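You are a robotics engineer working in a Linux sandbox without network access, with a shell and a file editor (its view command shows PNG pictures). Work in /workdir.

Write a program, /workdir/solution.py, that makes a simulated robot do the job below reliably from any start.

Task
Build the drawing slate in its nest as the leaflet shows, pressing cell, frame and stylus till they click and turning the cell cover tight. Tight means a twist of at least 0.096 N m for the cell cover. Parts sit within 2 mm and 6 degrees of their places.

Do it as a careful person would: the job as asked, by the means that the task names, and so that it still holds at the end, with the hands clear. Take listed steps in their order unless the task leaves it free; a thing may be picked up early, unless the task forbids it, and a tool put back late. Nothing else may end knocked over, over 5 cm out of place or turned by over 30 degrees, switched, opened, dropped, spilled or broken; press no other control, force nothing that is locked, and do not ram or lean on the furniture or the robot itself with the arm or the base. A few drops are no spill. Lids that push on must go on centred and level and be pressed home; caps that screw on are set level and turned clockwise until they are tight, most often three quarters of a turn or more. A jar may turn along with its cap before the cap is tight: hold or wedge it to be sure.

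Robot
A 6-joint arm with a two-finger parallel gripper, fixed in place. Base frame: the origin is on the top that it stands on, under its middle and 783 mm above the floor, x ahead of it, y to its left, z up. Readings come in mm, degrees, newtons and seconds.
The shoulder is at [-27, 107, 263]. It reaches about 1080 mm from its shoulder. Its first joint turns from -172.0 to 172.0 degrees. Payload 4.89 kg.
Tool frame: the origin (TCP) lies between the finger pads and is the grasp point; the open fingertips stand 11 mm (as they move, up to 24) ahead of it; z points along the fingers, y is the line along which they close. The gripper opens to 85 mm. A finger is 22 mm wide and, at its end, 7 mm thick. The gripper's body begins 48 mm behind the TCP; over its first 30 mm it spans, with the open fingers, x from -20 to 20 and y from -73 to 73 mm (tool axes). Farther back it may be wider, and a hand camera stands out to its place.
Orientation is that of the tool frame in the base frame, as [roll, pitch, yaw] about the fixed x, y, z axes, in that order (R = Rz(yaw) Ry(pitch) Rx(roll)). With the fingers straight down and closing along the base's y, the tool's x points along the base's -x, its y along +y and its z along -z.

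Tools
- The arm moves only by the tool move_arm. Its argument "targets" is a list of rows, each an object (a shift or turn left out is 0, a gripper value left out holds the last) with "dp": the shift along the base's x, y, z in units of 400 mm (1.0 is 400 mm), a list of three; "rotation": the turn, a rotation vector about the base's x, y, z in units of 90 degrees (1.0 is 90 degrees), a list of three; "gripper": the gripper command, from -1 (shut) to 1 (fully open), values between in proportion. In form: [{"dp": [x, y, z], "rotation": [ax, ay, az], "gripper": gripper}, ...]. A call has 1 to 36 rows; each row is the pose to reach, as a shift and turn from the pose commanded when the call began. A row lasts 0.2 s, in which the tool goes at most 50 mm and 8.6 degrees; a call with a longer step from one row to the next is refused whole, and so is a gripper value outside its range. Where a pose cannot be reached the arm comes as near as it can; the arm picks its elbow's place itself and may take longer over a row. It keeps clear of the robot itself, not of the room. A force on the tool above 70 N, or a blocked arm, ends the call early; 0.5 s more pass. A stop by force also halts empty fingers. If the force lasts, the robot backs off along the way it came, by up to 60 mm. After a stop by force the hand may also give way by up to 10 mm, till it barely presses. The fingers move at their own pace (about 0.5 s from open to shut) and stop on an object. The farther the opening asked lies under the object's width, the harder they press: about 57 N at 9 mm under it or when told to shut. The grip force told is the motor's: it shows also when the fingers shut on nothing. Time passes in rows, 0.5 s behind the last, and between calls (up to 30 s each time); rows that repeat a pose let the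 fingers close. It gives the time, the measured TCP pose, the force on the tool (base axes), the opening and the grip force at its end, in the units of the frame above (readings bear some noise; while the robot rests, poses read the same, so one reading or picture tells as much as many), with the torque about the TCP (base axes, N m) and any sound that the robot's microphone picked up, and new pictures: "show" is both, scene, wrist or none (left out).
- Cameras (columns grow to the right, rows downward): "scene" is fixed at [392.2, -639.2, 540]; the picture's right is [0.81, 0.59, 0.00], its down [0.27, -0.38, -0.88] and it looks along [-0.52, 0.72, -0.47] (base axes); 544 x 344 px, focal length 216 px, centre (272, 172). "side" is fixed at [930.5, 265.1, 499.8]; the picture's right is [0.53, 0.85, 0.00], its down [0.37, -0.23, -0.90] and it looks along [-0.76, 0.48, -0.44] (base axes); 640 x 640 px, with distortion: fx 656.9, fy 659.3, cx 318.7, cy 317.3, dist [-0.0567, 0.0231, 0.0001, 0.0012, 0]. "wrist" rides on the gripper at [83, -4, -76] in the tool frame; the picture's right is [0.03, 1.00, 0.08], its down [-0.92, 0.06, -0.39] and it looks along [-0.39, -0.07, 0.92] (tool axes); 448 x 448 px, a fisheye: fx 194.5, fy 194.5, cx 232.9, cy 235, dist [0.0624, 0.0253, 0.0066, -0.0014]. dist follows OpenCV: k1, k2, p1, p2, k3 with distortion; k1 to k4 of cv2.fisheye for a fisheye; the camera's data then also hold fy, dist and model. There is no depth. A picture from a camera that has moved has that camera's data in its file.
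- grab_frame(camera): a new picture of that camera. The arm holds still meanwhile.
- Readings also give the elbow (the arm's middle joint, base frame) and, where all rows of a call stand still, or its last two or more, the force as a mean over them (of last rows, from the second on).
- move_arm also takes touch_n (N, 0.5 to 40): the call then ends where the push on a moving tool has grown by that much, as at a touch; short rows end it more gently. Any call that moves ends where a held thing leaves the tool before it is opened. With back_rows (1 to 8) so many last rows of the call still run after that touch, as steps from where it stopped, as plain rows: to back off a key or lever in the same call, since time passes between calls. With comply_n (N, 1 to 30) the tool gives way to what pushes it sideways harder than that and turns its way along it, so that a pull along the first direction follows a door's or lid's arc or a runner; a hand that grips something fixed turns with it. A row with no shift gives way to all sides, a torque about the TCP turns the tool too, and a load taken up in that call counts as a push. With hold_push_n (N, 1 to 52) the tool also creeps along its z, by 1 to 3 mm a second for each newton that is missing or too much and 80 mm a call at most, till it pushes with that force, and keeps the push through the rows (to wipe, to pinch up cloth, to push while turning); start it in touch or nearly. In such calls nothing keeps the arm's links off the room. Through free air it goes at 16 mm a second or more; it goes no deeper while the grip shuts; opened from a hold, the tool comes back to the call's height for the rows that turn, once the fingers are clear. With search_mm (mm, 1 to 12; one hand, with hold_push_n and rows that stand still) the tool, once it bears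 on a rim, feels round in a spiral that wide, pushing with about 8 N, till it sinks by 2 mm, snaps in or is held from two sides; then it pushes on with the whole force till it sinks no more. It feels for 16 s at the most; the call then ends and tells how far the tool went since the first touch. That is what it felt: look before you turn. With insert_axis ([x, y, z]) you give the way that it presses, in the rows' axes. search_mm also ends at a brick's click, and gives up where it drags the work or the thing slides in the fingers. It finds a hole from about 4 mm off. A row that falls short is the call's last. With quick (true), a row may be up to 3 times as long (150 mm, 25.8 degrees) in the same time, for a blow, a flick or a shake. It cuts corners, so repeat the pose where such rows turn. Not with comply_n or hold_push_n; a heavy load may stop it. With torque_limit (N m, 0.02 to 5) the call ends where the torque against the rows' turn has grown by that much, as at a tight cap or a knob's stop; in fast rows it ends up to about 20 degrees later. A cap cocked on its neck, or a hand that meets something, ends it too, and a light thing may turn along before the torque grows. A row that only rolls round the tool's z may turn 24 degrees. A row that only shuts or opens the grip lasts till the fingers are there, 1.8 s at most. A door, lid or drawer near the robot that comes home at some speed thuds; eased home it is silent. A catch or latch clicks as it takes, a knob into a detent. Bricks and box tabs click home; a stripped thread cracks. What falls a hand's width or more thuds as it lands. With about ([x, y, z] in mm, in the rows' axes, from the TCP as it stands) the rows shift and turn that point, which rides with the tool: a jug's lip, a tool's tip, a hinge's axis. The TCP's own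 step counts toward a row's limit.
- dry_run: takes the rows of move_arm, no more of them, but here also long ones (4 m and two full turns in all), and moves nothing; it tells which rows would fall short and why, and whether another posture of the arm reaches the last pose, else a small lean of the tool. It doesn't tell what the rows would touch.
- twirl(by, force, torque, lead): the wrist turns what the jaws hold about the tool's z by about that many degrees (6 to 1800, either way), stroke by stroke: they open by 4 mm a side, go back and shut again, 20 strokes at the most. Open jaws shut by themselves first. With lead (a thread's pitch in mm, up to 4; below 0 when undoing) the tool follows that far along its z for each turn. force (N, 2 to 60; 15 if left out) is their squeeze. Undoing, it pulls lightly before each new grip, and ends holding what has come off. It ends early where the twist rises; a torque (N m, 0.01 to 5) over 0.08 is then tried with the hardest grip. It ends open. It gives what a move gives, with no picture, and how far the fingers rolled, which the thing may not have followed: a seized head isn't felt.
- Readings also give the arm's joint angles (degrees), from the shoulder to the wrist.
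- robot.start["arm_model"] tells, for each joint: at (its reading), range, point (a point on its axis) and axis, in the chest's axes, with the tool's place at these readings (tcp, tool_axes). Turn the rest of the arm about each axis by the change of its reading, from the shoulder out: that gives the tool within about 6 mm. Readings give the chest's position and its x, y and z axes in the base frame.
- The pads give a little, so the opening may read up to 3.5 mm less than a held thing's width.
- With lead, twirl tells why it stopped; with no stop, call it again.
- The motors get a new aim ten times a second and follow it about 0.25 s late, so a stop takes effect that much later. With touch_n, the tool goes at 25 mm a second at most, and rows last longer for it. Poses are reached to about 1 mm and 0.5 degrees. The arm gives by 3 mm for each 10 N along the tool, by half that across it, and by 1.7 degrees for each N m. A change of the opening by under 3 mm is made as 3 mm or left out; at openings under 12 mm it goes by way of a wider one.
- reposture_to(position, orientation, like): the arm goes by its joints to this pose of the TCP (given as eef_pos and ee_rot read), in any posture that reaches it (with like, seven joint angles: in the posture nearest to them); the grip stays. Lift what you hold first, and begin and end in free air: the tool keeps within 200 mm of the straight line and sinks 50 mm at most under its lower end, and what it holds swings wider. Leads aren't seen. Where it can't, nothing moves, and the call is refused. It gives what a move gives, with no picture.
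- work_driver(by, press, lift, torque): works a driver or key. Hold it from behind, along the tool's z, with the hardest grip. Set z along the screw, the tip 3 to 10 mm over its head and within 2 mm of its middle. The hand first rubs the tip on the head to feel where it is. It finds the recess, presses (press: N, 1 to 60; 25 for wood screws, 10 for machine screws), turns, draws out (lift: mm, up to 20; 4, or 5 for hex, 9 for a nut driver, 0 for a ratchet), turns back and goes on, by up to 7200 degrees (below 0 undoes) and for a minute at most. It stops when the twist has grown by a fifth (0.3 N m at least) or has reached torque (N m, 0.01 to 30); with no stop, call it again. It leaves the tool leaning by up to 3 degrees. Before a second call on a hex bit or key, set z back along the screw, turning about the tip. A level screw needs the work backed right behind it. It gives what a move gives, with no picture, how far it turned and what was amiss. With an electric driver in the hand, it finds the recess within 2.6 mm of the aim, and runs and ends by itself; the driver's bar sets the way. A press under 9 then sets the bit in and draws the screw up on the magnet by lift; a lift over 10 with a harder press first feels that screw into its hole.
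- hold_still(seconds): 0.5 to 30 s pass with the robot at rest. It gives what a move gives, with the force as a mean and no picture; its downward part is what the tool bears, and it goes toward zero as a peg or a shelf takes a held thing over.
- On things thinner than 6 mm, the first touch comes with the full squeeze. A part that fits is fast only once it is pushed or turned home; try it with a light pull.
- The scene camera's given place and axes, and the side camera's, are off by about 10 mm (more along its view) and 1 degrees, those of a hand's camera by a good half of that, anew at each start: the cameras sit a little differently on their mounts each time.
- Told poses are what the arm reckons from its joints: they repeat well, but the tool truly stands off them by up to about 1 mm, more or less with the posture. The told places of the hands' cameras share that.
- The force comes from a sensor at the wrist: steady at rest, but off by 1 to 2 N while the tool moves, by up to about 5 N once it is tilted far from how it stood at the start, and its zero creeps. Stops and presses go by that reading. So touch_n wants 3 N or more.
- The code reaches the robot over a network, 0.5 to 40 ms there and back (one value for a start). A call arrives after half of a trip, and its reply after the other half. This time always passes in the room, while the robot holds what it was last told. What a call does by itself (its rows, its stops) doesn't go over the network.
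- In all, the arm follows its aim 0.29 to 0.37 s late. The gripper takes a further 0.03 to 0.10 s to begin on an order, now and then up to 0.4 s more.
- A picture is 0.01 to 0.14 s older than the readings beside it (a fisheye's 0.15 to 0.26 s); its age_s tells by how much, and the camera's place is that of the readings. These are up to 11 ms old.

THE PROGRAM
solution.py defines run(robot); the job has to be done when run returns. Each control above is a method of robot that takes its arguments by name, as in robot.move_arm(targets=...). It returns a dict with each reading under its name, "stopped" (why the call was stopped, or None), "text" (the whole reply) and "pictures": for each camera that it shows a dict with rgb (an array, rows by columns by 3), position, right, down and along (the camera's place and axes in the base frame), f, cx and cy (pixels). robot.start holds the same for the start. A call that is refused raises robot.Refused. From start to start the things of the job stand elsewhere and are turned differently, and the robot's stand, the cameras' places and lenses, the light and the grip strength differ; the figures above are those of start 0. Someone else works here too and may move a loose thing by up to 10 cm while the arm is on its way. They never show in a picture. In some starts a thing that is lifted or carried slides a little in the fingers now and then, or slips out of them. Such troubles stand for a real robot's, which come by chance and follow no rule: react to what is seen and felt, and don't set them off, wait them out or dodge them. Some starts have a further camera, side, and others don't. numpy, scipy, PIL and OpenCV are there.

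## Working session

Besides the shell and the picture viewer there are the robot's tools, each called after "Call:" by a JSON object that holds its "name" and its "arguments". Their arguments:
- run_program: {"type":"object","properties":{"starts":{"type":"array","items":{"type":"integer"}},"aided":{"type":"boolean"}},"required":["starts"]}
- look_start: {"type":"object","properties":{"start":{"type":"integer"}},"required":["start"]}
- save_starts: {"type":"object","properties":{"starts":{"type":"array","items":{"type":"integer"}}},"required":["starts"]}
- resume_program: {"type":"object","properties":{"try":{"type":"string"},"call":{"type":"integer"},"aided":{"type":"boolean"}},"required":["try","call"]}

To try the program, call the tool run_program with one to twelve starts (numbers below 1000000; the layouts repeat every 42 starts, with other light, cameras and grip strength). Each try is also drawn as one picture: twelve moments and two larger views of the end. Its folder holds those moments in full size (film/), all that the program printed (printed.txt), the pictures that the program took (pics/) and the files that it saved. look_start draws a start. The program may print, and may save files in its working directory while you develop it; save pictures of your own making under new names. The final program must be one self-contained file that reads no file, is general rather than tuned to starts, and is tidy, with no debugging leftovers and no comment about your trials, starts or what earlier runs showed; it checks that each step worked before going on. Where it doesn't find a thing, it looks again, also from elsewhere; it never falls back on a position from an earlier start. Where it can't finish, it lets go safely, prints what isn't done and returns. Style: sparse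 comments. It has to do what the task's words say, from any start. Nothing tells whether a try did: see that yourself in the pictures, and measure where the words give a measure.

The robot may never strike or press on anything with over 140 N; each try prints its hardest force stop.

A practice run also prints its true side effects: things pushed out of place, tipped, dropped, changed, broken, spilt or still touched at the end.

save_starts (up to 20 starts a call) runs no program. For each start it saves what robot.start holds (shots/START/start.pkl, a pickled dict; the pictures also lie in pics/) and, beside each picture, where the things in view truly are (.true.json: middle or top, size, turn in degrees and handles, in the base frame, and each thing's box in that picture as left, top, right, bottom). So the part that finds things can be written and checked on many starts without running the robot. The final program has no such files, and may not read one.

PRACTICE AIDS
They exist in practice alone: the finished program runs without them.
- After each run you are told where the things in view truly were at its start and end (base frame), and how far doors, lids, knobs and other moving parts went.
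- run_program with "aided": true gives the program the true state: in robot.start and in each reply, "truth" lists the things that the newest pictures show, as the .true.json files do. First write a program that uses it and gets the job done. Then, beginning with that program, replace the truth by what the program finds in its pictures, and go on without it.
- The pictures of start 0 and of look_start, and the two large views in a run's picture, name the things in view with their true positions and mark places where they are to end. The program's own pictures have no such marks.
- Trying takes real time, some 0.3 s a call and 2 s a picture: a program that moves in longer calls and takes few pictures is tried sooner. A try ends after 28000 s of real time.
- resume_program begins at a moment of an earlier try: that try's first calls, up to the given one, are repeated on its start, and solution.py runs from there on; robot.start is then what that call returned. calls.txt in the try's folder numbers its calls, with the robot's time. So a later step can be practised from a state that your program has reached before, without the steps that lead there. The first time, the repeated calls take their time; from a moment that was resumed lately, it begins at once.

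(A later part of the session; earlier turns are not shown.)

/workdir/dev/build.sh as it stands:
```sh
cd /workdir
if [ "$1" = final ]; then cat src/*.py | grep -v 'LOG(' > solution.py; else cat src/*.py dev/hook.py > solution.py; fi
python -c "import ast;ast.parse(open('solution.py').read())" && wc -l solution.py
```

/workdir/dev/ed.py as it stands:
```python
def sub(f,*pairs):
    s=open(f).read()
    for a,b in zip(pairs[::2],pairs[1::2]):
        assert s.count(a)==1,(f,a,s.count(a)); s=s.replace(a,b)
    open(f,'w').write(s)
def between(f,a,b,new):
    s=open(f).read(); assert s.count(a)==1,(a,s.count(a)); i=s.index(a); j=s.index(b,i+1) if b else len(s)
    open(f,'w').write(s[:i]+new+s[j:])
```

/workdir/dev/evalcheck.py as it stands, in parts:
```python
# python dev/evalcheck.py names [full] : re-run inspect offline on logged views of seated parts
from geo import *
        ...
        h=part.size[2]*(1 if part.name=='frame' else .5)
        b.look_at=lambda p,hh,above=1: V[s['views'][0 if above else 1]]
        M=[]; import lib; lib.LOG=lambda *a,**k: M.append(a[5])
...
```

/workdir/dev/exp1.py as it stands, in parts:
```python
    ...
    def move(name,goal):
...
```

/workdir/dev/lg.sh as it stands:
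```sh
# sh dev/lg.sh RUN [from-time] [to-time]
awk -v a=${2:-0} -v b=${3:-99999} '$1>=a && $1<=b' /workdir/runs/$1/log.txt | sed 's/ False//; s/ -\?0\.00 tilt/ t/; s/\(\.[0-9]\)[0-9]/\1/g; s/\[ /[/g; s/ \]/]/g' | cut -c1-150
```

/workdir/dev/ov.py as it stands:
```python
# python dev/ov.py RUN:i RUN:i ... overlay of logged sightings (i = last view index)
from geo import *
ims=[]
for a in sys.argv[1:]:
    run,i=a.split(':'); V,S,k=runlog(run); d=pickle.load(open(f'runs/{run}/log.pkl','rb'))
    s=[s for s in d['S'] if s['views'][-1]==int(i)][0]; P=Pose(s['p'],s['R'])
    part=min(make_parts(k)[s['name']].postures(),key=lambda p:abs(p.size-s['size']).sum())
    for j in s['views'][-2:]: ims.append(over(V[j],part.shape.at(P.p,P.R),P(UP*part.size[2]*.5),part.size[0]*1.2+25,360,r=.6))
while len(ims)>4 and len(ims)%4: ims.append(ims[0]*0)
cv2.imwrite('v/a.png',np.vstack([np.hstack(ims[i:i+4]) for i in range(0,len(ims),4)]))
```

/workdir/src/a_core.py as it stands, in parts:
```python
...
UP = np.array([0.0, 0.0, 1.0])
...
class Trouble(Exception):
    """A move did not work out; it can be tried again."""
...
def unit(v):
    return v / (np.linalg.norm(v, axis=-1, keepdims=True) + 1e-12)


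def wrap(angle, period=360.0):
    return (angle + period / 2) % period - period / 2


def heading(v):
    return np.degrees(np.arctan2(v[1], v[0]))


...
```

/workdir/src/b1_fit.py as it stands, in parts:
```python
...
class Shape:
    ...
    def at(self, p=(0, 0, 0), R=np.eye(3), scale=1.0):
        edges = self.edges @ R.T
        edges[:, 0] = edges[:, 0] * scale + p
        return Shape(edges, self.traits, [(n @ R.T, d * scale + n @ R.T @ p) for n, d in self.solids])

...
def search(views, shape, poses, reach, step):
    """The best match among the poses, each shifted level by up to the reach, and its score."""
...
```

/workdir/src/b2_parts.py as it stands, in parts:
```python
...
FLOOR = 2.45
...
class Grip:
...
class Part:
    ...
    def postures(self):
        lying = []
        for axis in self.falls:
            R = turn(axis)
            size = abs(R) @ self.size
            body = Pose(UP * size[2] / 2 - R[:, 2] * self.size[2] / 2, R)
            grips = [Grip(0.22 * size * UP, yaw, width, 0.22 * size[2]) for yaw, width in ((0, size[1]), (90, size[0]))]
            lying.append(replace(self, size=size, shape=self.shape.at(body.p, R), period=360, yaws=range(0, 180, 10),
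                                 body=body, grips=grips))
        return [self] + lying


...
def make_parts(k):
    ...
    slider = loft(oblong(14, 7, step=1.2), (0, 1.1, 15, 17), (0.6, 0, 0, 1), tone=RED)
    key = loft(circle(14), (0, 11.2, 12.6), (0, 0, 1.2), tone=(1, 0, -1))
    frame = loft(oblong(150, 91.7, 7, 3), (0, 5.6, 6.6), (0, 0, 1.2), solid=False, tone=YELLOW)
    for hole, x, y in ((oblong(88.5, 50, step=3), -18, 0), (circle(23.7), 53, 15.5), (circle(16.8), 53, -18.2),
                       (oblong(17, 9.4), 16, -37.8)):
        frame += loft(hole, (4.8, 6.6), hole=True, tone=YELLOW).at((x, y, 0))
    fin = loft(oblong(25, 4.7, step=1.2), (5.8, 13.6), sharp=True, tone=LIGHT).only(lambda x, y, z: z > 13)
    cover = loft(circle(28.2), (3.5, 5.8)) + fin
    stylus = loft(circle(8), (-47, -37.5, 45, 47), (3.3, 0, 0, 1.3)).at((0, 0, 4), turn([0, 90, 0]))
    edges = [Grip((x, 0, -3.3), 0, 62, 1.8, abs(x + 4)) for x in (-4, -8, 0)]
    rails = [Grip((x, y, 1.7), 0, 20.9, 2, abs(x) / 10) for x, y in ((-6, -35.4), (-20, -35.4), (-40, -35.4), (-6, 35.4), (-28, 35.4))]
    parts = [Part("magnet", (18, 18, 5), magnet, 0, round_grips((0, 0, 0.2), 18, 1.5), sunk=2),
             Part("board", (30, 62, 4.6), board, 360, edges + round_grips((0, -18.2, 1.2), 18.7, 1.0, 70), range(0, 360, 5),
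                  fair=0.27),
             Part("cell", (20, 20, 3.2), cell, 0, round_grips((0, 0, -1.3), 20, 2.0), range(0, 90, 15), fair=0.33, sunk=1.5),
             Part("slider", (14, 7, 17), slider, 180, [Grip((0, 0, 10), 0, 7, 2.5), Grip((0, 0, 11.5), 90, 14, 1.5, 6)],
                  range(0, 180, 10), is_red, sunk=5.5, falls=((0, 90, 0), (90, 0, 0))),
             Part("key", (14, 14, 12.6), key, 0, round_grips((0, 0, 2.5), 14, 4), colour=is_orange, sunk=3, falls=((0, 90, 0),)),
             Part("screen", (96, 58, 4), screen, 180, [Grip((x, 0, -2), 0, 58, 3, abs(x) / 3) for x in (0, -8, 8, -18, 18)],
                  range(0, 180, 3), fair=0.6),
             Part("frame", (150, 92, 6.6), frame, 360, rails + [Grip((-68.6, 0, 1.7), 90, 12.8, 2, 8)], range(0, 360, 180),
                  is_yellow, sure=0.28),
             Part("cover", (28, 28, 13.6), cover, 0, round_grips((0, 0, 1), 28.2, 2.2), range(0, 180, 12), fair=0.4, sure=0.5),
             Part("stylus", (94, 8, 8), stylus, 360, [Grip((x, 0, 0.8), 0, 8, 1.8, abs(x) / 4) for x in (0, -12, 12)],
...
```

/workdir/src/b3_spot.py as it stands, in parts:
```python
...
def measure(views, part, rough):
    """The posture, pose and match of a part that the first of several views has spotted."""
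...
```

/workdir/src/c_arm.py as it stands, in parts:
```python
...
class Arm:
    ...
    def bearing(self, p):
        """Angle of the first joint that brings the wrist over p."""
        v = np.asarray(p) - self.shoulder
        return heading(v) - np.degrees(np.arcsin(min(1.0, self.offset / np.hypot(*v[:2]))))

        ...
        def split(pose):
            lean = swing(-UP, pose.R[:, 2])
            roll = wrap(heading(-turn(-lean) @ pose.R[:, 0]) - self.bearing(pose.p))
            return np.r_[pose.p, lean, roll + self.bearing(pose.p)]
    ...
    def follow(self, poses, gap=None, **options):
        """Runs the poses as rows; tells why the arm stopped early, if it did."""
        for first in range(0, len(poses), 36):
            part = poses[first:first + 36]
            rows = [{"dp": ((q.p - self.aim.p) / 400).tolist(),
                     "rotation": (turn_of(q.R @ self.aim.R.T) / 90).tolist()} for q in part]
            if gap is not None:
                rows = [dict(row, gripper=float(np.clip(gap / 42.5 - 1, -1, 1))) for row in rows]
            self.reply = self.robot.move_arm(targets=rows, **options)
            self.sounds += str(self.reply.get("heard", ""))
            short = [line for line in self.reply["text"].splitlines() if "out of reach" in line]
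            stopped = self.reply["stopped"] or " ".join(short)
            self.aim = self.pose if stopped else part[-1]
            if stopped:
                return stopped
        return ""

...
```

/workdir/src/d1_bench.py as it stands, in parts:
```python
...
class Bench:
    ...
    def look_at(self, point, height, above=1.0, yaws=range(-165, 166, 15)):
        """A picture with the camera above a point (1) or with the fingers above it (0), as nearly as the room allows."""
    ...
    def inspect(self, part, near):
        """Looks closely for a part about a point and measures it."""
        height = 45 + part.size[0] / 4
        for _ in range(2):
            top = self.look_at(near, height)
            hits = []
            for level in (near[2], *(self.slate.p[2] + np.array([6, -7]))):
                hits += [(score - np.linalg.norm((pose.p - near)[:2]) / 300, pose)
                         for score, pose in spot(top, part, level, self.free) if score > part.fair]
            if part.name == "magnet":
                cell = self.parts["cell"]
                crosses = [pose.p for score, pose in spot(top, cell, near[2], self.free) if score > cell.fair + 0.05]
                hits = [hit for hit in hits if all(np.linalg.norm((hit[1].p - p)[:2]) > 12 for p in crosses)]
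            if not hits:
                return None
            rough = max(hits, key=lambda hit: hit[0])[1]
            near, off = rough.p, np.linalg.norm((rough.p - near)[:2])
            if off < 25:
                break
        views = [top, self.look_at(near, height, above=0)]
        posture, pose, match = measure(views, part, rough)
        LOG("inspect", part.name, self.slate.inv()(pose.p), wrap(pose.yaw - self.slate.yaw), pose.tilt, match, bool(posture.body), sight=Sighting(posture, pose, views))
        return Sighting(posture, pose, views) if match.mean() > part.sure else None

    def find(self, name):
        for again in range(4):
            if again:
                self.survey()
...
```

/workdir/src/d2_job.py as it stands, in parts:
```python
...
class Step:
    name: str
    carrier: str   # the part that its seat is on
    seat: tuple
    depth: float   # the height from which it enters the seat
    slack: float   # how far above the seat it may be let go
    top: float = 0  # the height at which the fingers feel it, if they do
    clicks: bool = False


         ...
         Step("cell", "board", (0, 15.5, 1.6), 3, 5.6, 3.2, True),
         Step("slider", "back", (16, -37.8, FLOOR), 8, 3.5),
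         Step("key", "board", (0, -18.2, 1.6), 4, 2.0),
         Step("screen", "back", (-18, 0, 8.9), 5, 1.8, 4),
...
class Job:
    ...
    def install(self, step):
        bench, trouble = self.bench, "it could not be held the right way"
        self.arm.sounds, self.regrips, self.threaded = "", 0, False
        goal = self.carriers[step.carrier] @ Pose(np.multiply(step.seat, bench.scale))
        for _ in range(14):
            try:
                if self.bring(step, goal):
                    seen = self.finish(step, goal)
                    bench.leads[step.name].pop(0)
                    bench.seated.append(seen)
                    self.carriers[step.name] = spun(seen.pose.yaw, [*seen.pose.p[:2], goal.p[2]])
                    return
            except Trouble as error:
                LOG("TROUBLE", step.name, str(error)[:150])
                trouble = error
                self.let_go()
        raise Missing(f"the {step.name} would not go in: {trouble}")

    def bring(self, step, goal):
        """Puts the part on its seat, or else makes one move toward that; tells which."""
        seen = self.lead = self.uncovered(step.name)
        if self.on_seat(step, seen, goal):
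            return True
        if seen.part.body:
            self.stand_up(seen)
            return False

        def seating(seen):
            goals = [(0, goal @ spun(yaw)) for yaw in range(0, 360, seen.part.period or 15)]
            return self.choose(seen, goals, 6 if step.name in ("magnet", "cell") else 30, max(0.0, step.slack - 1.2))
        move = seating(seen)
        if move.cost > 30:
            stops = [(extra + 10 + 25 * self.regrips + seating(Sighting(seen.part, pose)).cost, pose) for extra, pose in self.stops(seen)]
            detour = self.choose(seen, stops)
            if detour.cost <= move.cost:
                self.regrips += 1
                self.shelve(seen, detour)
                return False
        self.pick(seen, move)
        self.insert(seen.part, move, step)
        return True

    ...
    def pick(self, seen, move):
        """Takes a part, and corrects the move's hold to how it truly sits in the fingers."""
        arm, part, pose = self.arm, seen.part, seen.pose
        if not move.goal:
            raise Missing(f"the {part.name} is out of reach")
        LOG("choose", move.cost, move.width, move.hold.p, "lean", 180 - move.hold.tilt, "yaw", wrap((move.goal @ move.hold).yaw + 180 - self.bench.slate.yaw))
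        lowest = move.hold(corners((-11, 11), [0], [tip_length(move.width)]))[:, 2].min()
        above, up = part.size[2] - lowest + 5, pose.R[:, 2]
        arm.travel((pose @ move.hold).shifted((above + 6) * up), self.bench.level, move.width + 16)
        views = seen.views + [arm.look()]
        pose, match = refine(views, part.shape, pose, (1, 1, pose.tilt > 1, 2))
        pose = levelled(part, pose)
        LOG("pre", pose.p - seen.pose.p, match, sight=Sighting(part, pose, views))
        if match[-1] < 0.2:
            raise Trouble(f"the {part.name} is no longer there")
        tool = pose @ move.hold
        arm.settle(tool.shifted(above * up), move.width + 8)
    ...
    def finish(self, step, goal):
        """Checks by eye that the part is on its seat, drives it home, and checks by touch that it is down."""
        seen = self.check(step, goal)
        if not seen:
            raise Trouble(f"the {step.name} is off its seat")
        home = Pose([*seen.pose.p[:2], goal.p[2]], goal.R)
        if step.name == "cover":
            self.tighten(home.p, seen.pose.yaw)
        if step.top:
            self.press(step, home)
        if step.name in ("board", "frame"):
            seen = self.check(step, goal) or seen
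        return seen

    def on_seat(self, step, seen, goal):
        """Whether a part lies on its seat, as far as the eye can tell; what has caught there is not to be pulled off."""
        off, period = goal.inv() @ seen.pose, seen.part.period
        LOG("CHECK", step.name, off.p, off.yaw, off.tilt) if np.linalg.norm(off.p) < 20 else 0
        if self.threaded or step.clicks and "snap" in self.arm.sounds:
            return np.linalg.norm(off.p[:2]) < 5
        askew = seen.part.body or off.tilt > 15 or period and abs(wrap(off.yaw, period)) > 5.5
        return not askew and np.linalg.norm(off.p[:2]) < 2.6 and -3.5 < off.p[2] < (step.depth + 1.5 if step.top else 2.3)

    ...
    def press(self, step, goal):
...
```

View /workdir/v/a.png

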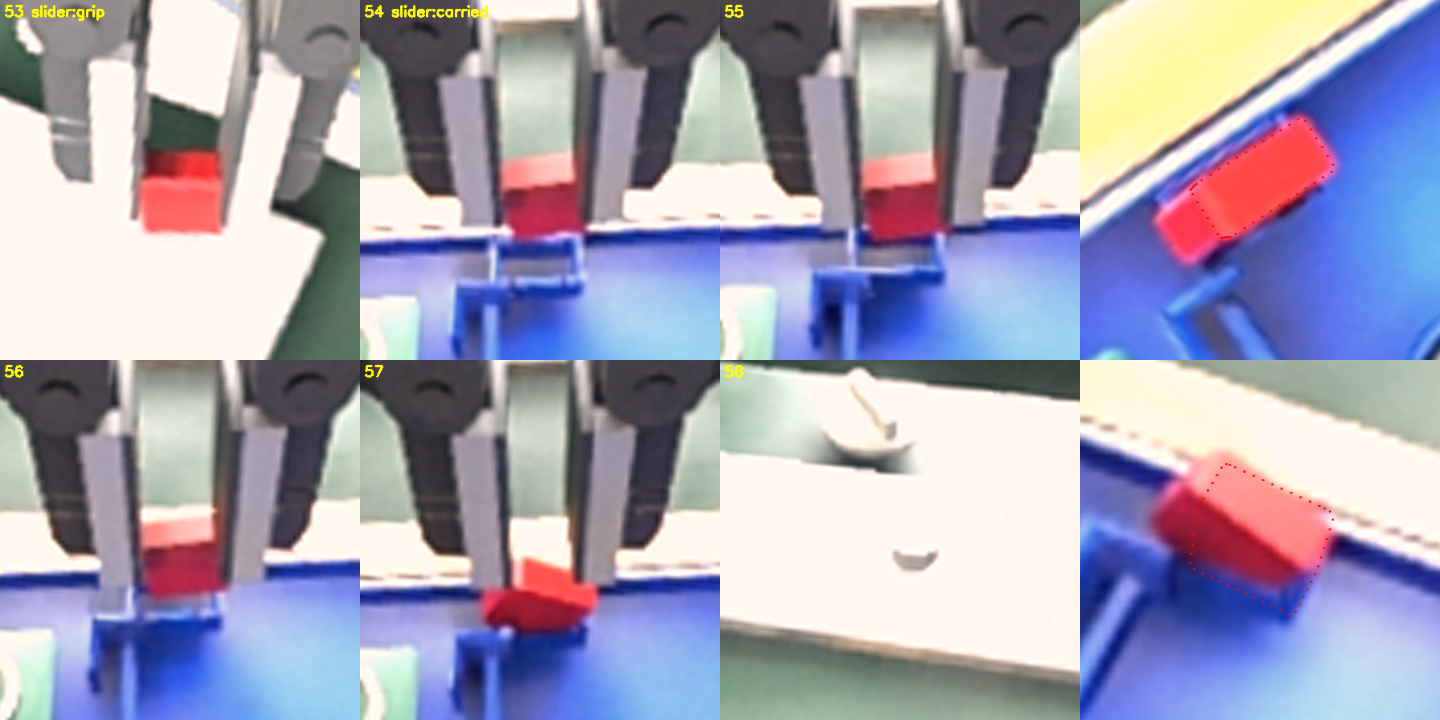

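```bash
cd /workdir && cat > dev/e.py <<'EOF'
from ed import *
f='src/b2_parts.py'
sub(f,'[Grip((0, 0, 10), 0, 7, 2.5), Grip((0, 0, 11.5), 90, 14, 1.5, 6)]','[Grip((0, 0, 9), 0, 7, 2.5), Grip((0, 0, 9), 90, 14, 2, 8)]')
sub(f,'(3.3, 0, 0, 1.3)).at((0, 0, 4)','(3.3, 0, 0, 1.3), tone=(-2, 1, 1)).at((0, 0, 4)')
sub(f,'''            grips = [Grip(0.22 * size * UP, yaw, width, 0.22 * size[2]) for yaw, width in ((0, size[1]), (90, size[0]))]
''','''            grips = [Grip(share * size * UP, yaw, width, 0.22 * size[2], cost)
                     for yaw, width in ((0, size[1]), (90, size[0])) for share, cost in ((0.22, 0), (0.42, 20))]
''')
f='src/c_arm.py'
sub(f,'''            if stopped:
                return stopped
''','''            if "left the tool" in stopped:
                raise Trouble("it slipped out of the fingers")
            if stopped:
                return stopped
''')
f='src/d1_bench.py'
sub(f,'''        posture, pose, match = measure(views, part, rough)
''','''        posture, pose, match = measure(views, part, rough)
        if match.min() < 0.45 and match.max() > part.sure:
            now = heading(-self.arm.pose.R[:, 0]) - self.arm.bearing(near)
            with suppress(Trouble):
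                views.append(self.look_at(near, height, 0, [yaw for yaw in range(-165, 166, 15) if abs(wrap(yaw - now)) > 65]))
                posture, pose, match = measure(views, part, rough)
''','if match.mean() > part.sure','if np.sort(match)[-2:] @ (0.35, 0.65) > part.sure')
f='src/d2_job.py'
sub(f,'''(16, -37.8, FLOOR), 8, 3.5),''','''(16, -37.8, FLOOR), 8, 3.5, 17),''','(0, -18.2, 1.6), 4, 2.0),','(0, -18.2, 1.6), 4, 2.0, 12.6),',
'''    top: float = 0  # the height at which the fingers feel it, if they do
''','''    top: float     # the height at which the fingers feel it
''','''        if step.top:
            self.press(step, home)
''','''        self.press(step, home)
''','(step.depth + 1.5 if step.top else 2.3)','step.depth + 1.5')
sub(f,'''self.arm.sounds, self.regrips, self.threaded = "", 0, False''','''self.arm.sounds, self.regrips, self.doubts, self.threaded = "", 0, 0, False''',
'''                if self.bring(step, goal):
''','''                if self.bring(step, goal):
                    self.doubts += 1
''','''        if self.on_seat(step, seen, goal):
            return True
        if seen.part.body:
''','''        if self.on_seat(step, seen, goal) and (self.doubts < 2 or self.caught(step)):
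            return True
        self.doubts = 0
        if seen.part.body:
''','''    def on_seat(self, step, seen, goal):
        """Whether a part lies on its seat, as far as the eye can tell; what has caught there is not to be pulled off."""
''','''    def caught(self, step):
        """Whether the part has clicked or threaded in, and so is not to be pulled off again."""
        return self.threaded or step.clicks and "snap" in self.arm.sounds

    def on_seat(self, step, seen, goal):
        """Whether a part lies on its seat, as far as the eye can tell."""
''','''        if self.threaded or step.clicks and "snap" in self.arm.sounds:
            return np''','''        if self.caught(step):
            return np''')
sub('dev/evalcheck.py','''b.look_at=lambda p,hh,above=1: V[s['views'][0 if above else 1]]''','''b.look_at=lambda p,hh,above=1,y=None: V[s['views'][0 if above else -1 if y else 1]]''')
EOF
python dev/e.py; sh dev/build.sh; (python dev/evalcheck.py stylus loose > v/1.txt &  (python dev/evalcheck.py stylus; python dev/evalcheck.py slider full) > v/2.txt; wait); cat v/1.txt v/2.txt
```

```text
1552 solution.py
stylus 32 rms [0.55 0.49 0.79 0.63] min match 0.63
    033_start10 100 [ 0.37 -1.16 -1.9   0.2 ] [0.79 0.76]
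stylus 23 rms [0.58 0.45 0.86 0.37] min match 0.74
slider 35 rms [0.7  0.4  1.33 6.77] min match 0.55
    031_start32 60 [1.23 0.09 2.01 0.  ] [0.7  0.62]
    032_start26 51 [ 0.58 -0.58  2.12  0.  ] [0.91 0.61]
    033_start0 62 [0.88 0.42 0.75 6.31] [0.85 0.7 ]
    033_start0 64 [ 0.98 -0.1   2.02  4.49] [0.92 0.55]
    033_start7 59 [0.51 0.13 2.77 0.  ] [0.89 0.44 0.44]
    033_start7 63 [0.47 0.37 2.9  0.  ] [0.89 0.47]
    033_start7 67 [ 0.38 -0.05  2.11  0.  ] [0.9  0.44 0.44]
    033_start8 61 [-0.36 -0.44  2.18  7.64] [0.91 0.68]
    034_start15 78 [1.11 0.25 0.85 9.95] [0.83 0.61]
    034_start18 61 [ 1.84 -0.43  0.05  5.72] [0.9  0.73]
    035_start25 59 [ 0.71 -0.97 -0.79  6.87] [0.92 0.69]
    035_start28 59 [ 0.5   0.15 -1.27 33.02] [0.85 0.64]
    035_start31 60 [-0.01 -0.44  2.07  0.  ] [0.88 0.56]
    035_start33 56 [ 0.39 -0.01  1.82  0.  ] [0.9  0.57]
```

```bash
cd /workdir && cat > dev/e.py <<'EOF'
from ed import *
f='src/d2_job.py'
sub(f,'''        above, up = part.size[2] - lowest + 5, pose.R[:, 2]
''','''        across = (pose @ move.hold).R[:, 1]
        above, up = part.size[2] - lowest + 5 + pose.tilt / 6, unit(UP - across * across[2])
''')
EOF
python dev/e.py; sh dev/build.sh; cat > dev/t.py <<'EOF'
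import glob,re,numpy as np,collections
D=collections.defaultdict(list)
for f in sorted(glob.glob('runs/03[3-5]*/log.txt')):
    name=None
    for l in open(f):
        w=l.split()
        if len(w)<3: continue
        if w[2]=='inspect': name=w[3]
        if w[2] in('grip','carried') and 'hand' in l: h=float(re.search(r'hand \[(.*?)\]',l).group(1).split()[2]); 
        if w[2]=='grip': g=h
        if w[2]=='poke' and w[3:5]==['0','0']: D[name].append((h-g,float(w[-1]),-float(re.search(r'\[(.*?)\]',l).group(1).split()[2])))
for n,v in D.items():
    v=np.array(v); print(n,'true',v[:,0].round(0).astype(int).tolist(),'\n  meas',v[:,1].tolist()) if n in('slider','key') else 0; print(n,'sag err',(v[:,1]-v[:,0]).mean().round(2),(v[:,1]-v[:,0]).max().round(2),'height',np.percentile(v[:,2],[0,50,90,100]).round(1))
EOF
python dev/t.py
```

```text
1553 solution.py
magnet sag err 0.19 1.81 height [2.3 3.1 3.6 3.9]
board sag err 0.05 1.09 height [-1.  -0.3  1.5  4.9]
cell sag err 0.04 1.31 height [2.2 4.  4.5 4.9]
slider true [0, 0, 0, 0, 0, 0, -1, -1, 0, 0, 0, 1, -1, 0, 0, 0, 1, 0, 0, 0, 0, 0] 
  meas [0.0, 0.0, 2.5, 0.0, 1.0, 1.0, 0.0, 0.0, 0.0, 0.5, 1.0, 0.5, 0.0, 0.0, 0.0, 0.5, 0.0, 1.5, 1.5, 2.0, 0.0, 1.0]
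slider sag err 0.66 2.5 height [-0.3  0.6  0.9  7.2]
key true [0, 0, 0, 0, 0, -1, 1, 0, -1, 0, 0, 0, 0, 2, 0, 0, 1, 0, 1, 0, 0, 0] 
  meas [0.0, 0.0, 2.5, 0.5, 2.0, 2.5, 0.0, 0.0, 0.5, 0.0, 0.0, 1.0, 0.0, 2.5, 0.0, 0.0, 0.0, 3.0, 0.0, 0.0, 1.0, 0.0]
key sag err 0.52 3.1 height [-0.4  0.9  1.8  3. ]
screen sag err 0.07 2.5 height [-0.9  0.   1.3  2.8]
frame sag err 0.01 0.77 height [0.6 2.1 2.8 3. ]
cover sag err 0.3 1.1 height [1.  1.6 3.2 3.6]
stylus sag err 0.08 0.84 height [-1.  -0.   0.8  1.6]
```

Call:
{"name": "run_program", "arguments": {"starts": [28,34,35,36,37,38,39,40,41], "aided": true}}

```text
start 28: the program ran to its end; ended at 927 s after 483 calls; force stops 0; side effects: none; picture: runs/036_start28/film.png
truly, at the start (base frame, mm): round magnet middle [752.0, 112.0, 7.0], turned -139.0 degrees; round magnet middle [819.0, 181.0, 7.0], turned 40.0 degrees; slate circuit board middle [593.0, 67.0, 8.0], turned 31.0 degrees; erase key middle [931.0, 197.0, -2.0], turned 11.0 degrees; lock slider middle [920.0, 288.0, 6.0], turned 65.0 degrees; screen panel middle [489.0, 7.0, 7.0], turned 32.0 degrees; coin cell middle [891.0, 247.0, 6.0], turned -115.0 degrees; slate frame middle [515.0, 205.0, 6.0], turned -144.0 degrees; cell cover middle [866.0, 156.0, -2.0], turned 171.0 degrees; stylus middle [634.0, -16.0, 1.0], turned 160.0 degrees; slate parts board middle [513.0, 63.0, 0.0], turned 29.0 degrees
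truly, at the end (base frame, mm): round magnet middle [706.0, 269.0, 4.0], turned -68.0 degrees; round magnet middle [673.0, 240.0, 4.0], turned 116.0 degrees; slate circuit board middle [742.0, 300.0, 9.0], turned 42.0 degrees; erase key middle [745.0, 279.0, 22.0], turned -2.0 degrees; lock slider middle [739.0, 248.0, 10.0], turned 42.0 degrees; screen panel middle [690.0, 254.0, 10.0], turned 41.0 degrees; coin cell middle [732.0, 312.0, 10.0], turned 115.0 degrees; slate frame middle [703.0, 266.0, 15.0], turned 42.0 degrees; cell cover middle [732.0, 312.0, 20.0], turned -136.0 degrees; stylus middle [666.0, 281.0, 21.0], turned 42.0 degrees; slate back middle [703.0, 266.0, 6.0], turned 42.0 degrees; small parts board middle [838.0, 195.0, -2.0], turned 42.0 degrees; slate parts board middle [513.0, 63.0, 0.0], turned 29.0 degrees; slate leaflet middle [947.0, 478.0, 119.0], turned 44.0 degrees; front shell middle [572.0, 572.0, 2.0], turned 35.0 degrees; toy handle number two middle [379.0, 360.0, -2.0], turned -134.0 degrees
troubles 1

start 34: the program ran to its end; ended at 897 s after 528 calls; force stops 0; side effects: none; picture: runs/036_start34/film.png
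truly, at the start (base frame, mm): round magnet middle [517.0, -534.0, 10.0], turned -46.0 degrees; round magnet middle [584.0, -596.0, 10.0], turned 137.0 degrees; slate circuit board middle [430.0, -347.0, 10.0], turned 138.0 degrees; erase key middle [675.0, -543.0, 0.0], turned -175.0 degrees; lock slider middle [520.0, -560.0, 9.0], turned 175.0 degrees; screen panel middle [345.0, -274.0, 10.0], turned 155.0 degrees; coin cell middle [658.0, -655.0, 9.0], turned 143.0 degrees; slate frame middle [426.0, -134.0, 7.0], turned -116.0 degrees; cell cover middle [542.0, -473.0, 1.0], turned -172.0 degrees; stylus middle [609.0, -231.0, -2.0], turned 150.0 degrees; slate parts board middle [404.0, -278.0, 3.0], turned -42.0 degrees; small parts board middle [605.0, -612.0, 1.0], turned -41.0 degrees
truly, at the end (base frame, mm): round magnet middle [667.0, -439.0, 7.0], turned -2.0 degrees; round magnet middle [634.0, -410.0, 7.0], turned -141.0 degrees; slate circuit board middle [704.0, -470.0, 11.0], turned -40.0 degrees; erase key middle [692.0, -484.0, 17.0], turned 140.0 degrees; lock slider middle [652.0, -475.0, 13.0], turned 139.0 degrees; screen panel middle [651.0, -425.0, 13.0], turned 139.0 degrees; coin cell middle [714.0, -459.0, 12.0], turned -162.0 degrees; slate frame middle [664.0, -436.0, 18.0], turned -41.0 degrees; cell cover middle [714.0, -459.0, 22.0], turned -162.0 degrees; stylus middle [674.0, -397.0, 23.0], turned -41.0 degrees; slate back middle [664.0, -436.0, 8.0], turned -41.0 degrees; small parts board middle [605.0, -612.0, 1.0], turned -41.0 degrees; slate leaflet middle [926.0, -636.0, 126.0], turned -42.0 degrees; slate parts board middle [404.0, -278.0, 3.0], turned -42.0 degrees; battery middle [974.0, -302.0, 4.0], turned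 134.0 degrees; front shell middle [950.0, -264.0, 4.0], turned -48.0 degrees
troubles 1

start 35: the program ran to its end; ended at 1082 s after 646 calls; force stops 0; side effects: none; picture: runs/036_start35/film.png
truly, at the start (base frame, mm): round magnet middle [715.0, -573.0, 10.0], turned 143.0 degrees; round magnet middle [630.0, -516.0, 10.0], turned -35.0 degrees; slate circuit board middle [485.0, -311.0, 9.0], turned -41.0 degrees; erase key middle [750.0, -581.0, 6.0], turned -84.0 degrees; lock slider middle [621.0, -444.0, -3.0], turned 143.0 degrees; screen panel middle [385.0, -268.0, 9.0], turned 143.0 degrees; coin cell middle [550.0, -457.0, 9.0], turned -43.0 degrees; slate frame middle [406.0, -146.0, 10.0], turned -29.0 degrees; cell cover middle [535.0, -516.0, 0.0], turned -116.0 degrees; stylus middle [576.0, -304.0, -2.0], turned -128.0 degrees; slate parts board middle [442.0, -256.0, 2.0], turned -26.0 degrees
truly, at the end (base frame, mm): round magnet middle [670.0, -386.0, 6.0], turned 62.0 degrees; round magnet middle [636.0, -363.0, 6.0], turned 24.0 degrees; slate circuit board middle [708.0, -412.0, 10.0], turned -35.0 degrees; erase key middle [699.0, -427.0, 15.0], turned -118.0 degrees; lock slider middle [659.0, -422.0, 12.0], turned -34.0 degrees; screen panel middle [653.0, -375.0, 12.0], turned 145.0 degrees; coin cell middle [717.0, -400.0, 11.0], turned -19.0 degrees; slate frame middle [667.0, -384.0, 16.0], turned -34.0 degrees; cell cover middle [717.0, -400.0, 21.0], turned -141.0 degrees; stylus middle [672.0, -346.0, 21.0], turned -34.0 degrees; slate back middle [667.0, -384.0, 7.0], turned -34.0 degrees; small parts board middle [650.0, -530.0, 0.0], turned -35.0 degrees; slate leaflet middle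 [939.0, -555.0, 122.0], turned -38.0 degrees; slate parts board middle [442.0, -256.0, 2.0], turned -26.0 degrees; battery middle [961.0, -217.0, 3.0], turned 141.0 degrees; front shell middle [932.0, -182.0, 4.0], turned -41.0 degrees
troubles 1

start 36: the program ran to its end; ended at 900 s after 500 calls; force stops 0; side effects: none; picture: runs/036_start36/film.png
truly, at the start (base frame, mm): round magnet middle [219.0, 729.0, 8.0], turned 84.0 degrees; round magnet middle [240.0, 913.0, 8.0], turned -121.0 degrees; slate circuit board middle [156.0, 558.0, 9.0], turned -94.0 degrees; erase key middle [172.0, 841.0, -1.0], turned -134.0 degrees; lock slider middle [97.0, 684.0, 1.0], turned 84.0 degrees; screen panel middle [129.0, 438.0, 9.0], turned 88.0 degrees; coin cell middle [227.0, 825.0, 7.0], turned 49.0 degrees; slate frame middle [21.0, 480.0, 14.0], turned 81.0 degrees; cell cover middle [280.0, 849.0, 0.0], turned -97.0 degrees; stylus middle [178.0, 687.0, -3.0], turned 12.0 degrees; slate parts board middle [108.0, 493.0, 2.0], turned 78.0 degrees
truly, at the end (base frame, mm): round magnet middle [80.0, 767.0, 6.0], turned 48.0 degrees; round magnet middle [85.0, 811.0, 6.0], turned -114.0 degrees; slate circuit board middle [91.0, 861.0, 10.0], turned 84.0 degrees; erase key middle [109.0, 858.0, 16.0], turned -65.0 degrees; lock slider middle [125.0, 819.0, 12.0], turned 84.0 degrees; screen panel middle [83.0, 789.0, 12.0], turned 84.0 degrees; coin cell middle [75.0, 862.0, 11.0], turned -83.0 degrees; slate frame middle [84.0, 808.0, 17.0], turned 84.0 degrees; cell cover middle [75.0, 863.0, 22.0], turned 152.0 degrees; stylus middle [45.0, 794.0, 23.0], turned 84.0 degrees; slate back middle [84.0, 808.0, 7.0],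 turned 84.0 degrees; small parts board middle [232.0, 846.0, -1.0], turned 84.0 degrees; slate leaflet middle [93.0, 1120.0, 124.0], turned 84.0 degrees; slate parts board middle [108.0, 493.0, 2.0], turned 78.0 degrees; battery middle [-200.0, 989.0, 3.0], turned -101.0 degrees; front shell middle [-217.0, 947.0, 3.0], turned 77.0 degrees
troubles 1

start 37: the program ran to its end; ended at 952 s after 532 calls; force stops 0; side effects: none; picture: runs/036_start37/film.png
truly, at the start (base frame, mm): round magnet middle [240.0, 783.0, 13.0], turned -113.0 degrees; round magnet middle [252.0, 880.0, 13.0], turned -80.0 degrees; slate circuit board middle [160.0, 598.0, 14.0], turned 102.0 degrees; erase key middle [278.0, 763.0, 5.0], turned -143.0 degrees; lock slider middle [170.0, 707.0, 7.0], turned 142.0 degrees; screen panel middle [150.0, 492.0, 14.0], turned -102.0 degrees; coin cell middle [220.0, 679.0, 13.0], turned -120.0 degrees; slate frame middle [225.0, 444.0, 12.0], turned -114.0 degrees; cell cover middle [265.0, 938.0, 11.0], turned -175.0 degrees; stylus middle [234.0, 592.0, 8.0], turned 121.0 degrees; slate parts board middle [125.0, 538.0, 7.0], turned 85.0 degrees
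truly, at the end (base frame, mm): round magnet middle [84.0, 739.0, 11.0], turned -34.0 degrees; round magnet middle [90.0, 780.0, 11.0], turned -82.0 degrees; slate circuit board middle [97.0, 825.0, 15.0], turned 81.0 degrees; erase key middle [114.0, 822.0, 20.0], turned -106.0 degrees; lock slider middle [126.0, 785.0, 16.0], turned 82.0 degrees; screen panel middle [87.0, 759.0, 16.0], turned -99.0 degrees; coin cell middle [83.0, 827.0, 16.0], turned -174.0 degrees; slate frame middle [89.0, 776.0, 21.0], turned 81.0 degrees; cell cover middle [83.0, 827.0, 25.0], turned -108.0 degrees; stylus middle [53.0, 765.0, 26.0], turned 81.0 degrees; slate back middle [89.0, 776.0, 12.0], turned 81.0 degrees; small parts board middle [239.0, 809.0, 5.0], turned 81.0 degrees; slate parts board middle [125.0, 538.0, 7.0], turned 85.0 degrees; slate leaflet middle [131.0, 1090.0, 127.0], turned 79.0 degrees; battery middle [-189.0, 968.0, 8.0], turned -104.0 degrees; front shell middle [-208.0, 927.0, 9.0], turned 74.0 degrees
troubles 1

start 38: the program ran to its end; ended at 831 s after 488 calls; force stops 0; side effects: none; picture: runs/036_start38/film.png
truly, at the start (base frame, mm): round magnet middle [722.0, 64.0, 10.0], turned 38.0 degrees; round magnet middle [792.0, 129.0, 10.0], turned 34.0 degrees; slate circuit board middle [618.0, 16.0, 11.0], turned -139.0 degrees; erase key middle [882.0, 111.0, 1.0], turned 118.0 degrees; lock slider middle [751.0, 17.0, 3.0], turned 136.0 degrees; screen panel middle [524.0, -61.0, 11.0], turned -118.0 degrees; coin cell middle [873.0, 194.0, 9.0], turned -141.0 degrees; slate frame middle [518.0, 146.0, 9.0], turned -63.0 degrees; cell cover middle [942.0, 160.0, 2.0], turned -5.0 degrees; stylus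 middle [408.0, 86.0, -1.0], turned -115.0 degrees; slate parts board middle [537.0, -3.0, 4.0], turned 43.0 degrees; slate back middle [717.0, 226.0, 10.0], turned 40.0 degrees; front shell middle [367.0, 295.0, 5.0], turned 42.0 degrees; battery middle [405.0, 319.0, 5.0], turned -136.0 degrees; toy handle number two middle [396.0, 327.0, 1.0], turned -136.0 degrees; small parts board middle [815.0, 145.0, 1.0], turned 40.0 degrees
truly, at the end (base frame, mm): round magnet middle [687.0, 200.0, 8.0], turned 97.0 degrees; round magnet middle [721.0, 229.0, 8.0], turned 119.0 degrees; slate circuit board middle [759.0, 261.0, 12.0], turned 40.0 degrees; erase key middle [771.0, 247.0, 18.0], turned 156.0 degrees; lock slider middle [755.0, 207.0, 14.0], turned -140.0 degrees; screen panel middle [704.0, 215.0, 14.0], turned -140.0 degrees; coin cell middle [749.0, 273.0, 13.0], turned -127.0 degrees; slate frame middle [718.0, 226.0, 19.0], turned 40.0 degrees; cell cover middle [749.0, 273.0, 24.0], turned 45.0 degrees; stylus middle [680.0, 243.0, 25.0], turned 40.0 degrees; slate back middle [718.0, 226.0, 10.0], turned 40.0 degrees; small parts board middle [815.0, 145.0, 1.0], turned 40.0 degrees; slate parts board middle [537.0, -3.0, 4.0], turned 43.0 degrees; slate leaflet middle [960.0, 458.0, 123.0], turned 42.0 degrees; battery middle [405.0, 319.0, 5.0], turned -136.0 degrees; battery middle [636.0, 554.0, 5.0], turned -145.0 degrees
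troubles 1

start 39: the program ran to its end; ended at 950 s after 537 calls; force stops 0; side effects: none; picture: runs/036_start39/film.png
truly, at the start (base frame, mm): round magnet middle [741.0, 37.0, 9.0], turned 14.0 degrees; round magnet middle [831.0, 64.0, 9.0], turned 8.0 degrees; slate circuit board middle [629.0, 85.0, 11.0], turned -6.0 degrees; erase key middle [998.0, 49.0, 0.0], turned -54.0 degrees; lock slider middle [876.0, 159.0, 11.0], turned -53.0 degrees; screen panel middle [507.0, 83.0, 10.0], turned -175.0 degrees; coin cell middle [924.0, 87.0, 8.0], turned 6.0 degrees; slate frame middle [557.0, 240.0, 10.0], turned 118.0 degrees; cell cover middle [876.0, 68.0, 7.0], turned -173.0 degrees; stylus middle [487.0, -16.0, 4.0], turned 169.0 degrees; slate parts board middle [555.0, 118.0, 3.0], turned 3.0 degrees; small parts board middle [855.0, 65.0, 0.0], turned 14.0 degrees
truly, at the end (base frame, mm): round magnet middle [785.0, 210.0, 7.0], turned 24.0 degrees; round magnet middle [740.0, 203.0, 7.0], turned 90.0 degrees; slate circuit board middle [837.0, 218.0, 12.0], turned 9.0 degrees; erase key middle [840.0, 200.0, 18.0], turned -36.0 degrees; lock slider middle [804.0, 173.0, 14.0], turned -171.0 degrees; screen panel middle [763.0, 206.0, 14.0], turned -171.0 degrees; coin cell middle [834.0, 234.0, 13.0], turned 8.0 degrees; slate frame middle [782.0, 209.0, 19.0], turned 9.0 degrees; cell cover middle [834.0, 234.0, 24.0], turned -162.0 degrees; stylus middle [757.0, 244.0, 24.0], turned 9.0 degrees; slate back middle [782.0, 209.0, 9.0], turned 9.0 degrees; small parts board middle [855.0, 65.0, 0.0], turned 14.0 degrees; slate parts board middle [555.0, 118.0, 3.0], turned 3.0 degrees; slate leaflet middle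 [1104.0, 271.0, 130.0], turned 8.0 degrees; battery middle [880.0, 532.0, 4.0], turned -176.0 degrees; front shell middle [835.0, 537.0, 4.0], turned 2.0 degrees
troubles 1

start 40: the program ran to its end; ended at 943 s after 532 calls; force stops 0; side effects: none; picture: runs/036_start40/film.png
truly, at the start (base frame, mm): round magnet middle [317.0, 727.0, 16.0], turned -80.0 degrees; round magnet middle [299.0, 831.0, 16.0], turned 114.0 degrees; slate circuit board middle [307.0, 579.0, 17.0], turned -72.0 degrees; erase key middle [275.0, 710.0, 7.0], turned 49.0 degrees; lock slider middle [340.0, 846.0, 9.0], turned -43.0 degrees; screen panel middle [336.0, 460.0, 16.0], turned -90.0 degrees; coin cell middle [270.0, 931.0, 15.0], turned 99.0 degrees; slate frame middle [184.0, 437.0, 18.0], turned 77.0 degrees; cell cover middle [264.0, 775.0, 7.0], turned 125.0 degrees; stylus middle [404.0, 463.0, 15.0], turned 96.0 degrees; slate parts board middle [286.0, 494.0, 9.0], turned 104.0 degrees
truly, at the end (base frame, mm): round magnet middle [162.0, 774.0, 13.0], turned -35.0 degrees; round magnet middle [172.0, 730.0, 13.0], turned 171.0 degrees; slate circuit board middle [151.0, 824.0, 18.0], turned 102.0 degrees; erase key middle [169.0, 828.0, 24.0], turned 76.0 degrees; lock slider middle [198.0, 795.0, 20.0], turned -78.0 degrees; screen panel middle [167.0, 752.0, 20.0], turned -78.0 degrees; coin cell middle [136.0, 820.0, 19.0], turned 104.0 degrees; slate frame middle [163.0, 770.0, 25.0], turned 102.0 degrees; cell cover middle [136.0, 820.0, 29.0], turned 115.0 degrees; stylus middle [130.0, 744.0, 30.0], turned 103.0 degrees; slate back middle [163.0, 770.0, 15.0], turned 102.0 degrees; small parts board middle [291.0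, 853.0, 6.0], turned 102.0 degrees; slate leaflet middle [86.0, 1088.0, 133.0], turned 102.0 degrees; slate parts board middle [286.0, 494.0, 9.0], turned 104.0 degrees; battery middle [-165.0, 851.0, 10.0], turned -83.0 degrees; front shell middle [-168.0, 806.0, 10.0], turned 95.0 degrees
troubles 1

start 41: the program ran to its end; ended at 942 s after 535 calls; force stops 0; side effects: none; picture: runs/036_start41/film.png
truly, at the start (base frame, mm): round magnet middle [250.0, 738.0, 7.0], turned 53.0 degrees; round magnet middle [274.0, 916.0, 7.0], turned -97.0 degrees; slate circuit board middle [173.0, 631.0, 8.0], turned -105.0 degrees; erase key middle [267.0, 683.0, -3.0], turned -127.0 degrees; lock slider middle [295.0, 716.0, 0.0], turned -95.0 degrees; screen panel middle [157.0, 511.0, 8.0], turned 97.0 degrees; coin cell middle [262.0, 826.0, 6.0], turned -109.0 degrees; slate frame middle [65.0, 459.0, 7.0], turned 113.0 degrees; cell cover middle [259.0, 870.0, 4.0], turned 141.0 degrees; stylus middle [102.0, 680.0, 5.0], turned -94.0 degrees; slate parts board middle [127.0, 565.0, 0.0], turned 81.0 degrees
truly, at the end (base frame, mm): round magnet middle [113.0, 772.0, 5.0], turned 135.0 degrees; round magnet middle [120.0, 818.0, 5.0], turned -180.0 degrees; slate circuit board middle [128.0, 871.0, 9.0], turned 81.0 degrees; erase key middle [147.0, 868.0, 15.0], turned -170.0 degrees; lock slider middle [163.0, 825.0, 11.0], turned -99.0 degrees; screen panel middle [116.0, 795.0, 11.0], turned 81.0 degrees; coin cell middle [111.0, 873.0, 10.0], turned -98.0 degrees; slate frame middle [120.0, 814.0, 16.0], turned 81.0 degrees; cell cover middle [112.0, 873.0, 21.0], turned 129.0 degrees; stylus middle [78.0, 801.0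, 22.0], turned 82.0 degrees; slate back middle [120.0, 814.0, 6.0], turned 81.0 degrees; small parts board middle [269.0, 847.0, -2.0], turned 81.0 degrees; slate parts board middle [127.0, 565.0, 0.0], turned 81.0 degrees; slate leaflet middle [160.0, 1139.0, 127.0], turned 81.0 degrees; battery middle [-159.0, 1006.0, 0.0], turned -104.0 degrees; front shell middle [-178.0, 965.0, 0.0], turned 74.0 degrees
troubles 1
```

```bash
cd /workdir && python dev/sum.py 036; grep -h "HEIGHT slider\|HEIGHT key" runs/036*/log.txt | awk '{printf "%s:%s ",substr($4,1,1),$5}'; echo; sh dev/lg.sh 036_start28 420 600 | grep -v " push \| pre " | cut -c1-130 | head -24
```

```text
036_start28 snaps 4 twist ['1.60'] repokes 0 slid [] cost ['686:64'] Fmax 22 [('erase key', [-12.3, -0.5, 7.6], 0)]
      649 #84 frame it slipped out of the fingers
036_start34 snaps 3 twist ['1.60'] repokes 0 slid [] cost ['794:90', '830:64'] Fmax 28 ok
      598 #80 frame it slipped out of the fingers
036_start35 snaps 4 twist ['1.60'] repokes 1 slid [] cost [] Fmax 30 ok
      799 #119 frame it slipped out of the fingers
036_start36 snaps 4 twist ['1.80'] repokes 0 slid [] cost ['218:29'] Fmax 30 ok
      614 #81 frame it slipped out of the fingers
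036_start37 snaps 4 twist ['1.60'] repokes 0 slid [] cost ['693:28'] Fmax 36 ok
      642 #83 frame it slipped out of the fingers
036_start38 snaps 4 twist ['1.50'] repokes 0 slid [] cost [] Fmax 28 ok
      577 #82 frame it slipped out of the fingers
036_start39 snaps 3 twist ['1.60'] repokes 0 slid [] cost ['351:31', '416:39', '864:26'] Fmax 35 ok
      624 #81 frame it slipped out of the fingers
036_start40 snaps 4 twist ['1.70'] repokes 0 slid ['580:2.50'] cost ['320:104'] Fmax 29 ok
      664 #88 frame it slipped out of the fingers
036_start41 snaps 3 twist ['1.50'] repokes 0 slid [] cost ['147:29', '217:42'] Fmax 28 ok
      642 #85 frame it slipped out of the fingers
s:-0.10 k:-0.16 s:-0.35 k:-0.50 s:0.02 k:-0.04 s:-0.11 k:-0.25 s:-0.03 k:-0.20 s:-0.04 k:-0.39 s:0.19 k:-0.10 s:0.17 k:0.08 s:-0.25 k:-0.10 
  429 #59 inspect slider [16.3 -37.1 1.5] 179.7 0.0 [0.9 0.7] | err [0.2 0.1 -0.8] 0.3 tilt 0
  429 #59 CHECK slider [0.6 0.1 -0.8] 179.7 0.1
  438 #59 press slider -0.1
  440 #59 HEIGHT slider -0.1 
  452 #61 inspect key [125.7 -203.2 -6.8] 3.5 0.0 [0.7 0.8] | err [0.3 0.4 0.7] t 0
  452 #61 choose 12.8 13.7 [0. 0. 26.9] lean 0.0 yaw 45.0
  467 #63 grip [0.1 0. -0.0] -0.1 22.6 | hand [-0.1 -0.9 -3.1] 146 tilt 0
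  474 #64 carried -0.1 | hand [-0.1 0.1 -3.0] 145 tilt 0
  480 #65 poke 0 0 [0.1 -0.4 -0.4] slid 0.0
  498 #67 inspect key [53. -17.7 7.5] -41.3 0.0 [0.5 0.5] | err [-0.1 -0.0 -0.9] t 0
  498 #67 CHECK key [0.4 -0.0 -1.] -41.4 0.0
  507 #67 press key -0.2
  509 #67 HEIGHT key -0.1 
  518 #69 inspect screen [-331.8 -51.9 6.1] -9.4 1.2 [0.9 0.7] | err [-0.3 -0.1 -0.3] 0.1 tilt 0
  518 #69 choose 3.0 57.1 [0. 0. 17.6] lean 0.0 yaw 0.0
  541 #71 grip [0.1 -0. 0.2] 0.0 24.2 | hand [0.0 -0.0 -4.4] -180 tilt 0
  546 #72 carried 0.0 | hand [-0. -0.4 -5.0] 180 tilt 1
  554 #73 poke 0 0 [0.3 -0.4 -0.5] slid 0.0
  565 #75 inspect screen [-17.8 -0.3 7.9] -0.4 0.1 [0.9 0.9] | err [0.2 -0.1 -0.9] 0.1 tilt 0
  565 #75 CHECK screen [-0.1 -0.3 -0.8] -0.4 0.2
  572 #75 press screen -0.0
  574 #75 HEIGHT screen -0.0 
  581 #77 inspect frame [-180.9 78.1 0.6] 174.6 5.4 [0.7 0.7] | err [0.1 0.0 -0.0] 0.2 tilt 6
  581 #77 choose 5.6 20.5 [-5.9 34.8 25.9] lean 0.0 yaw -180.0
```

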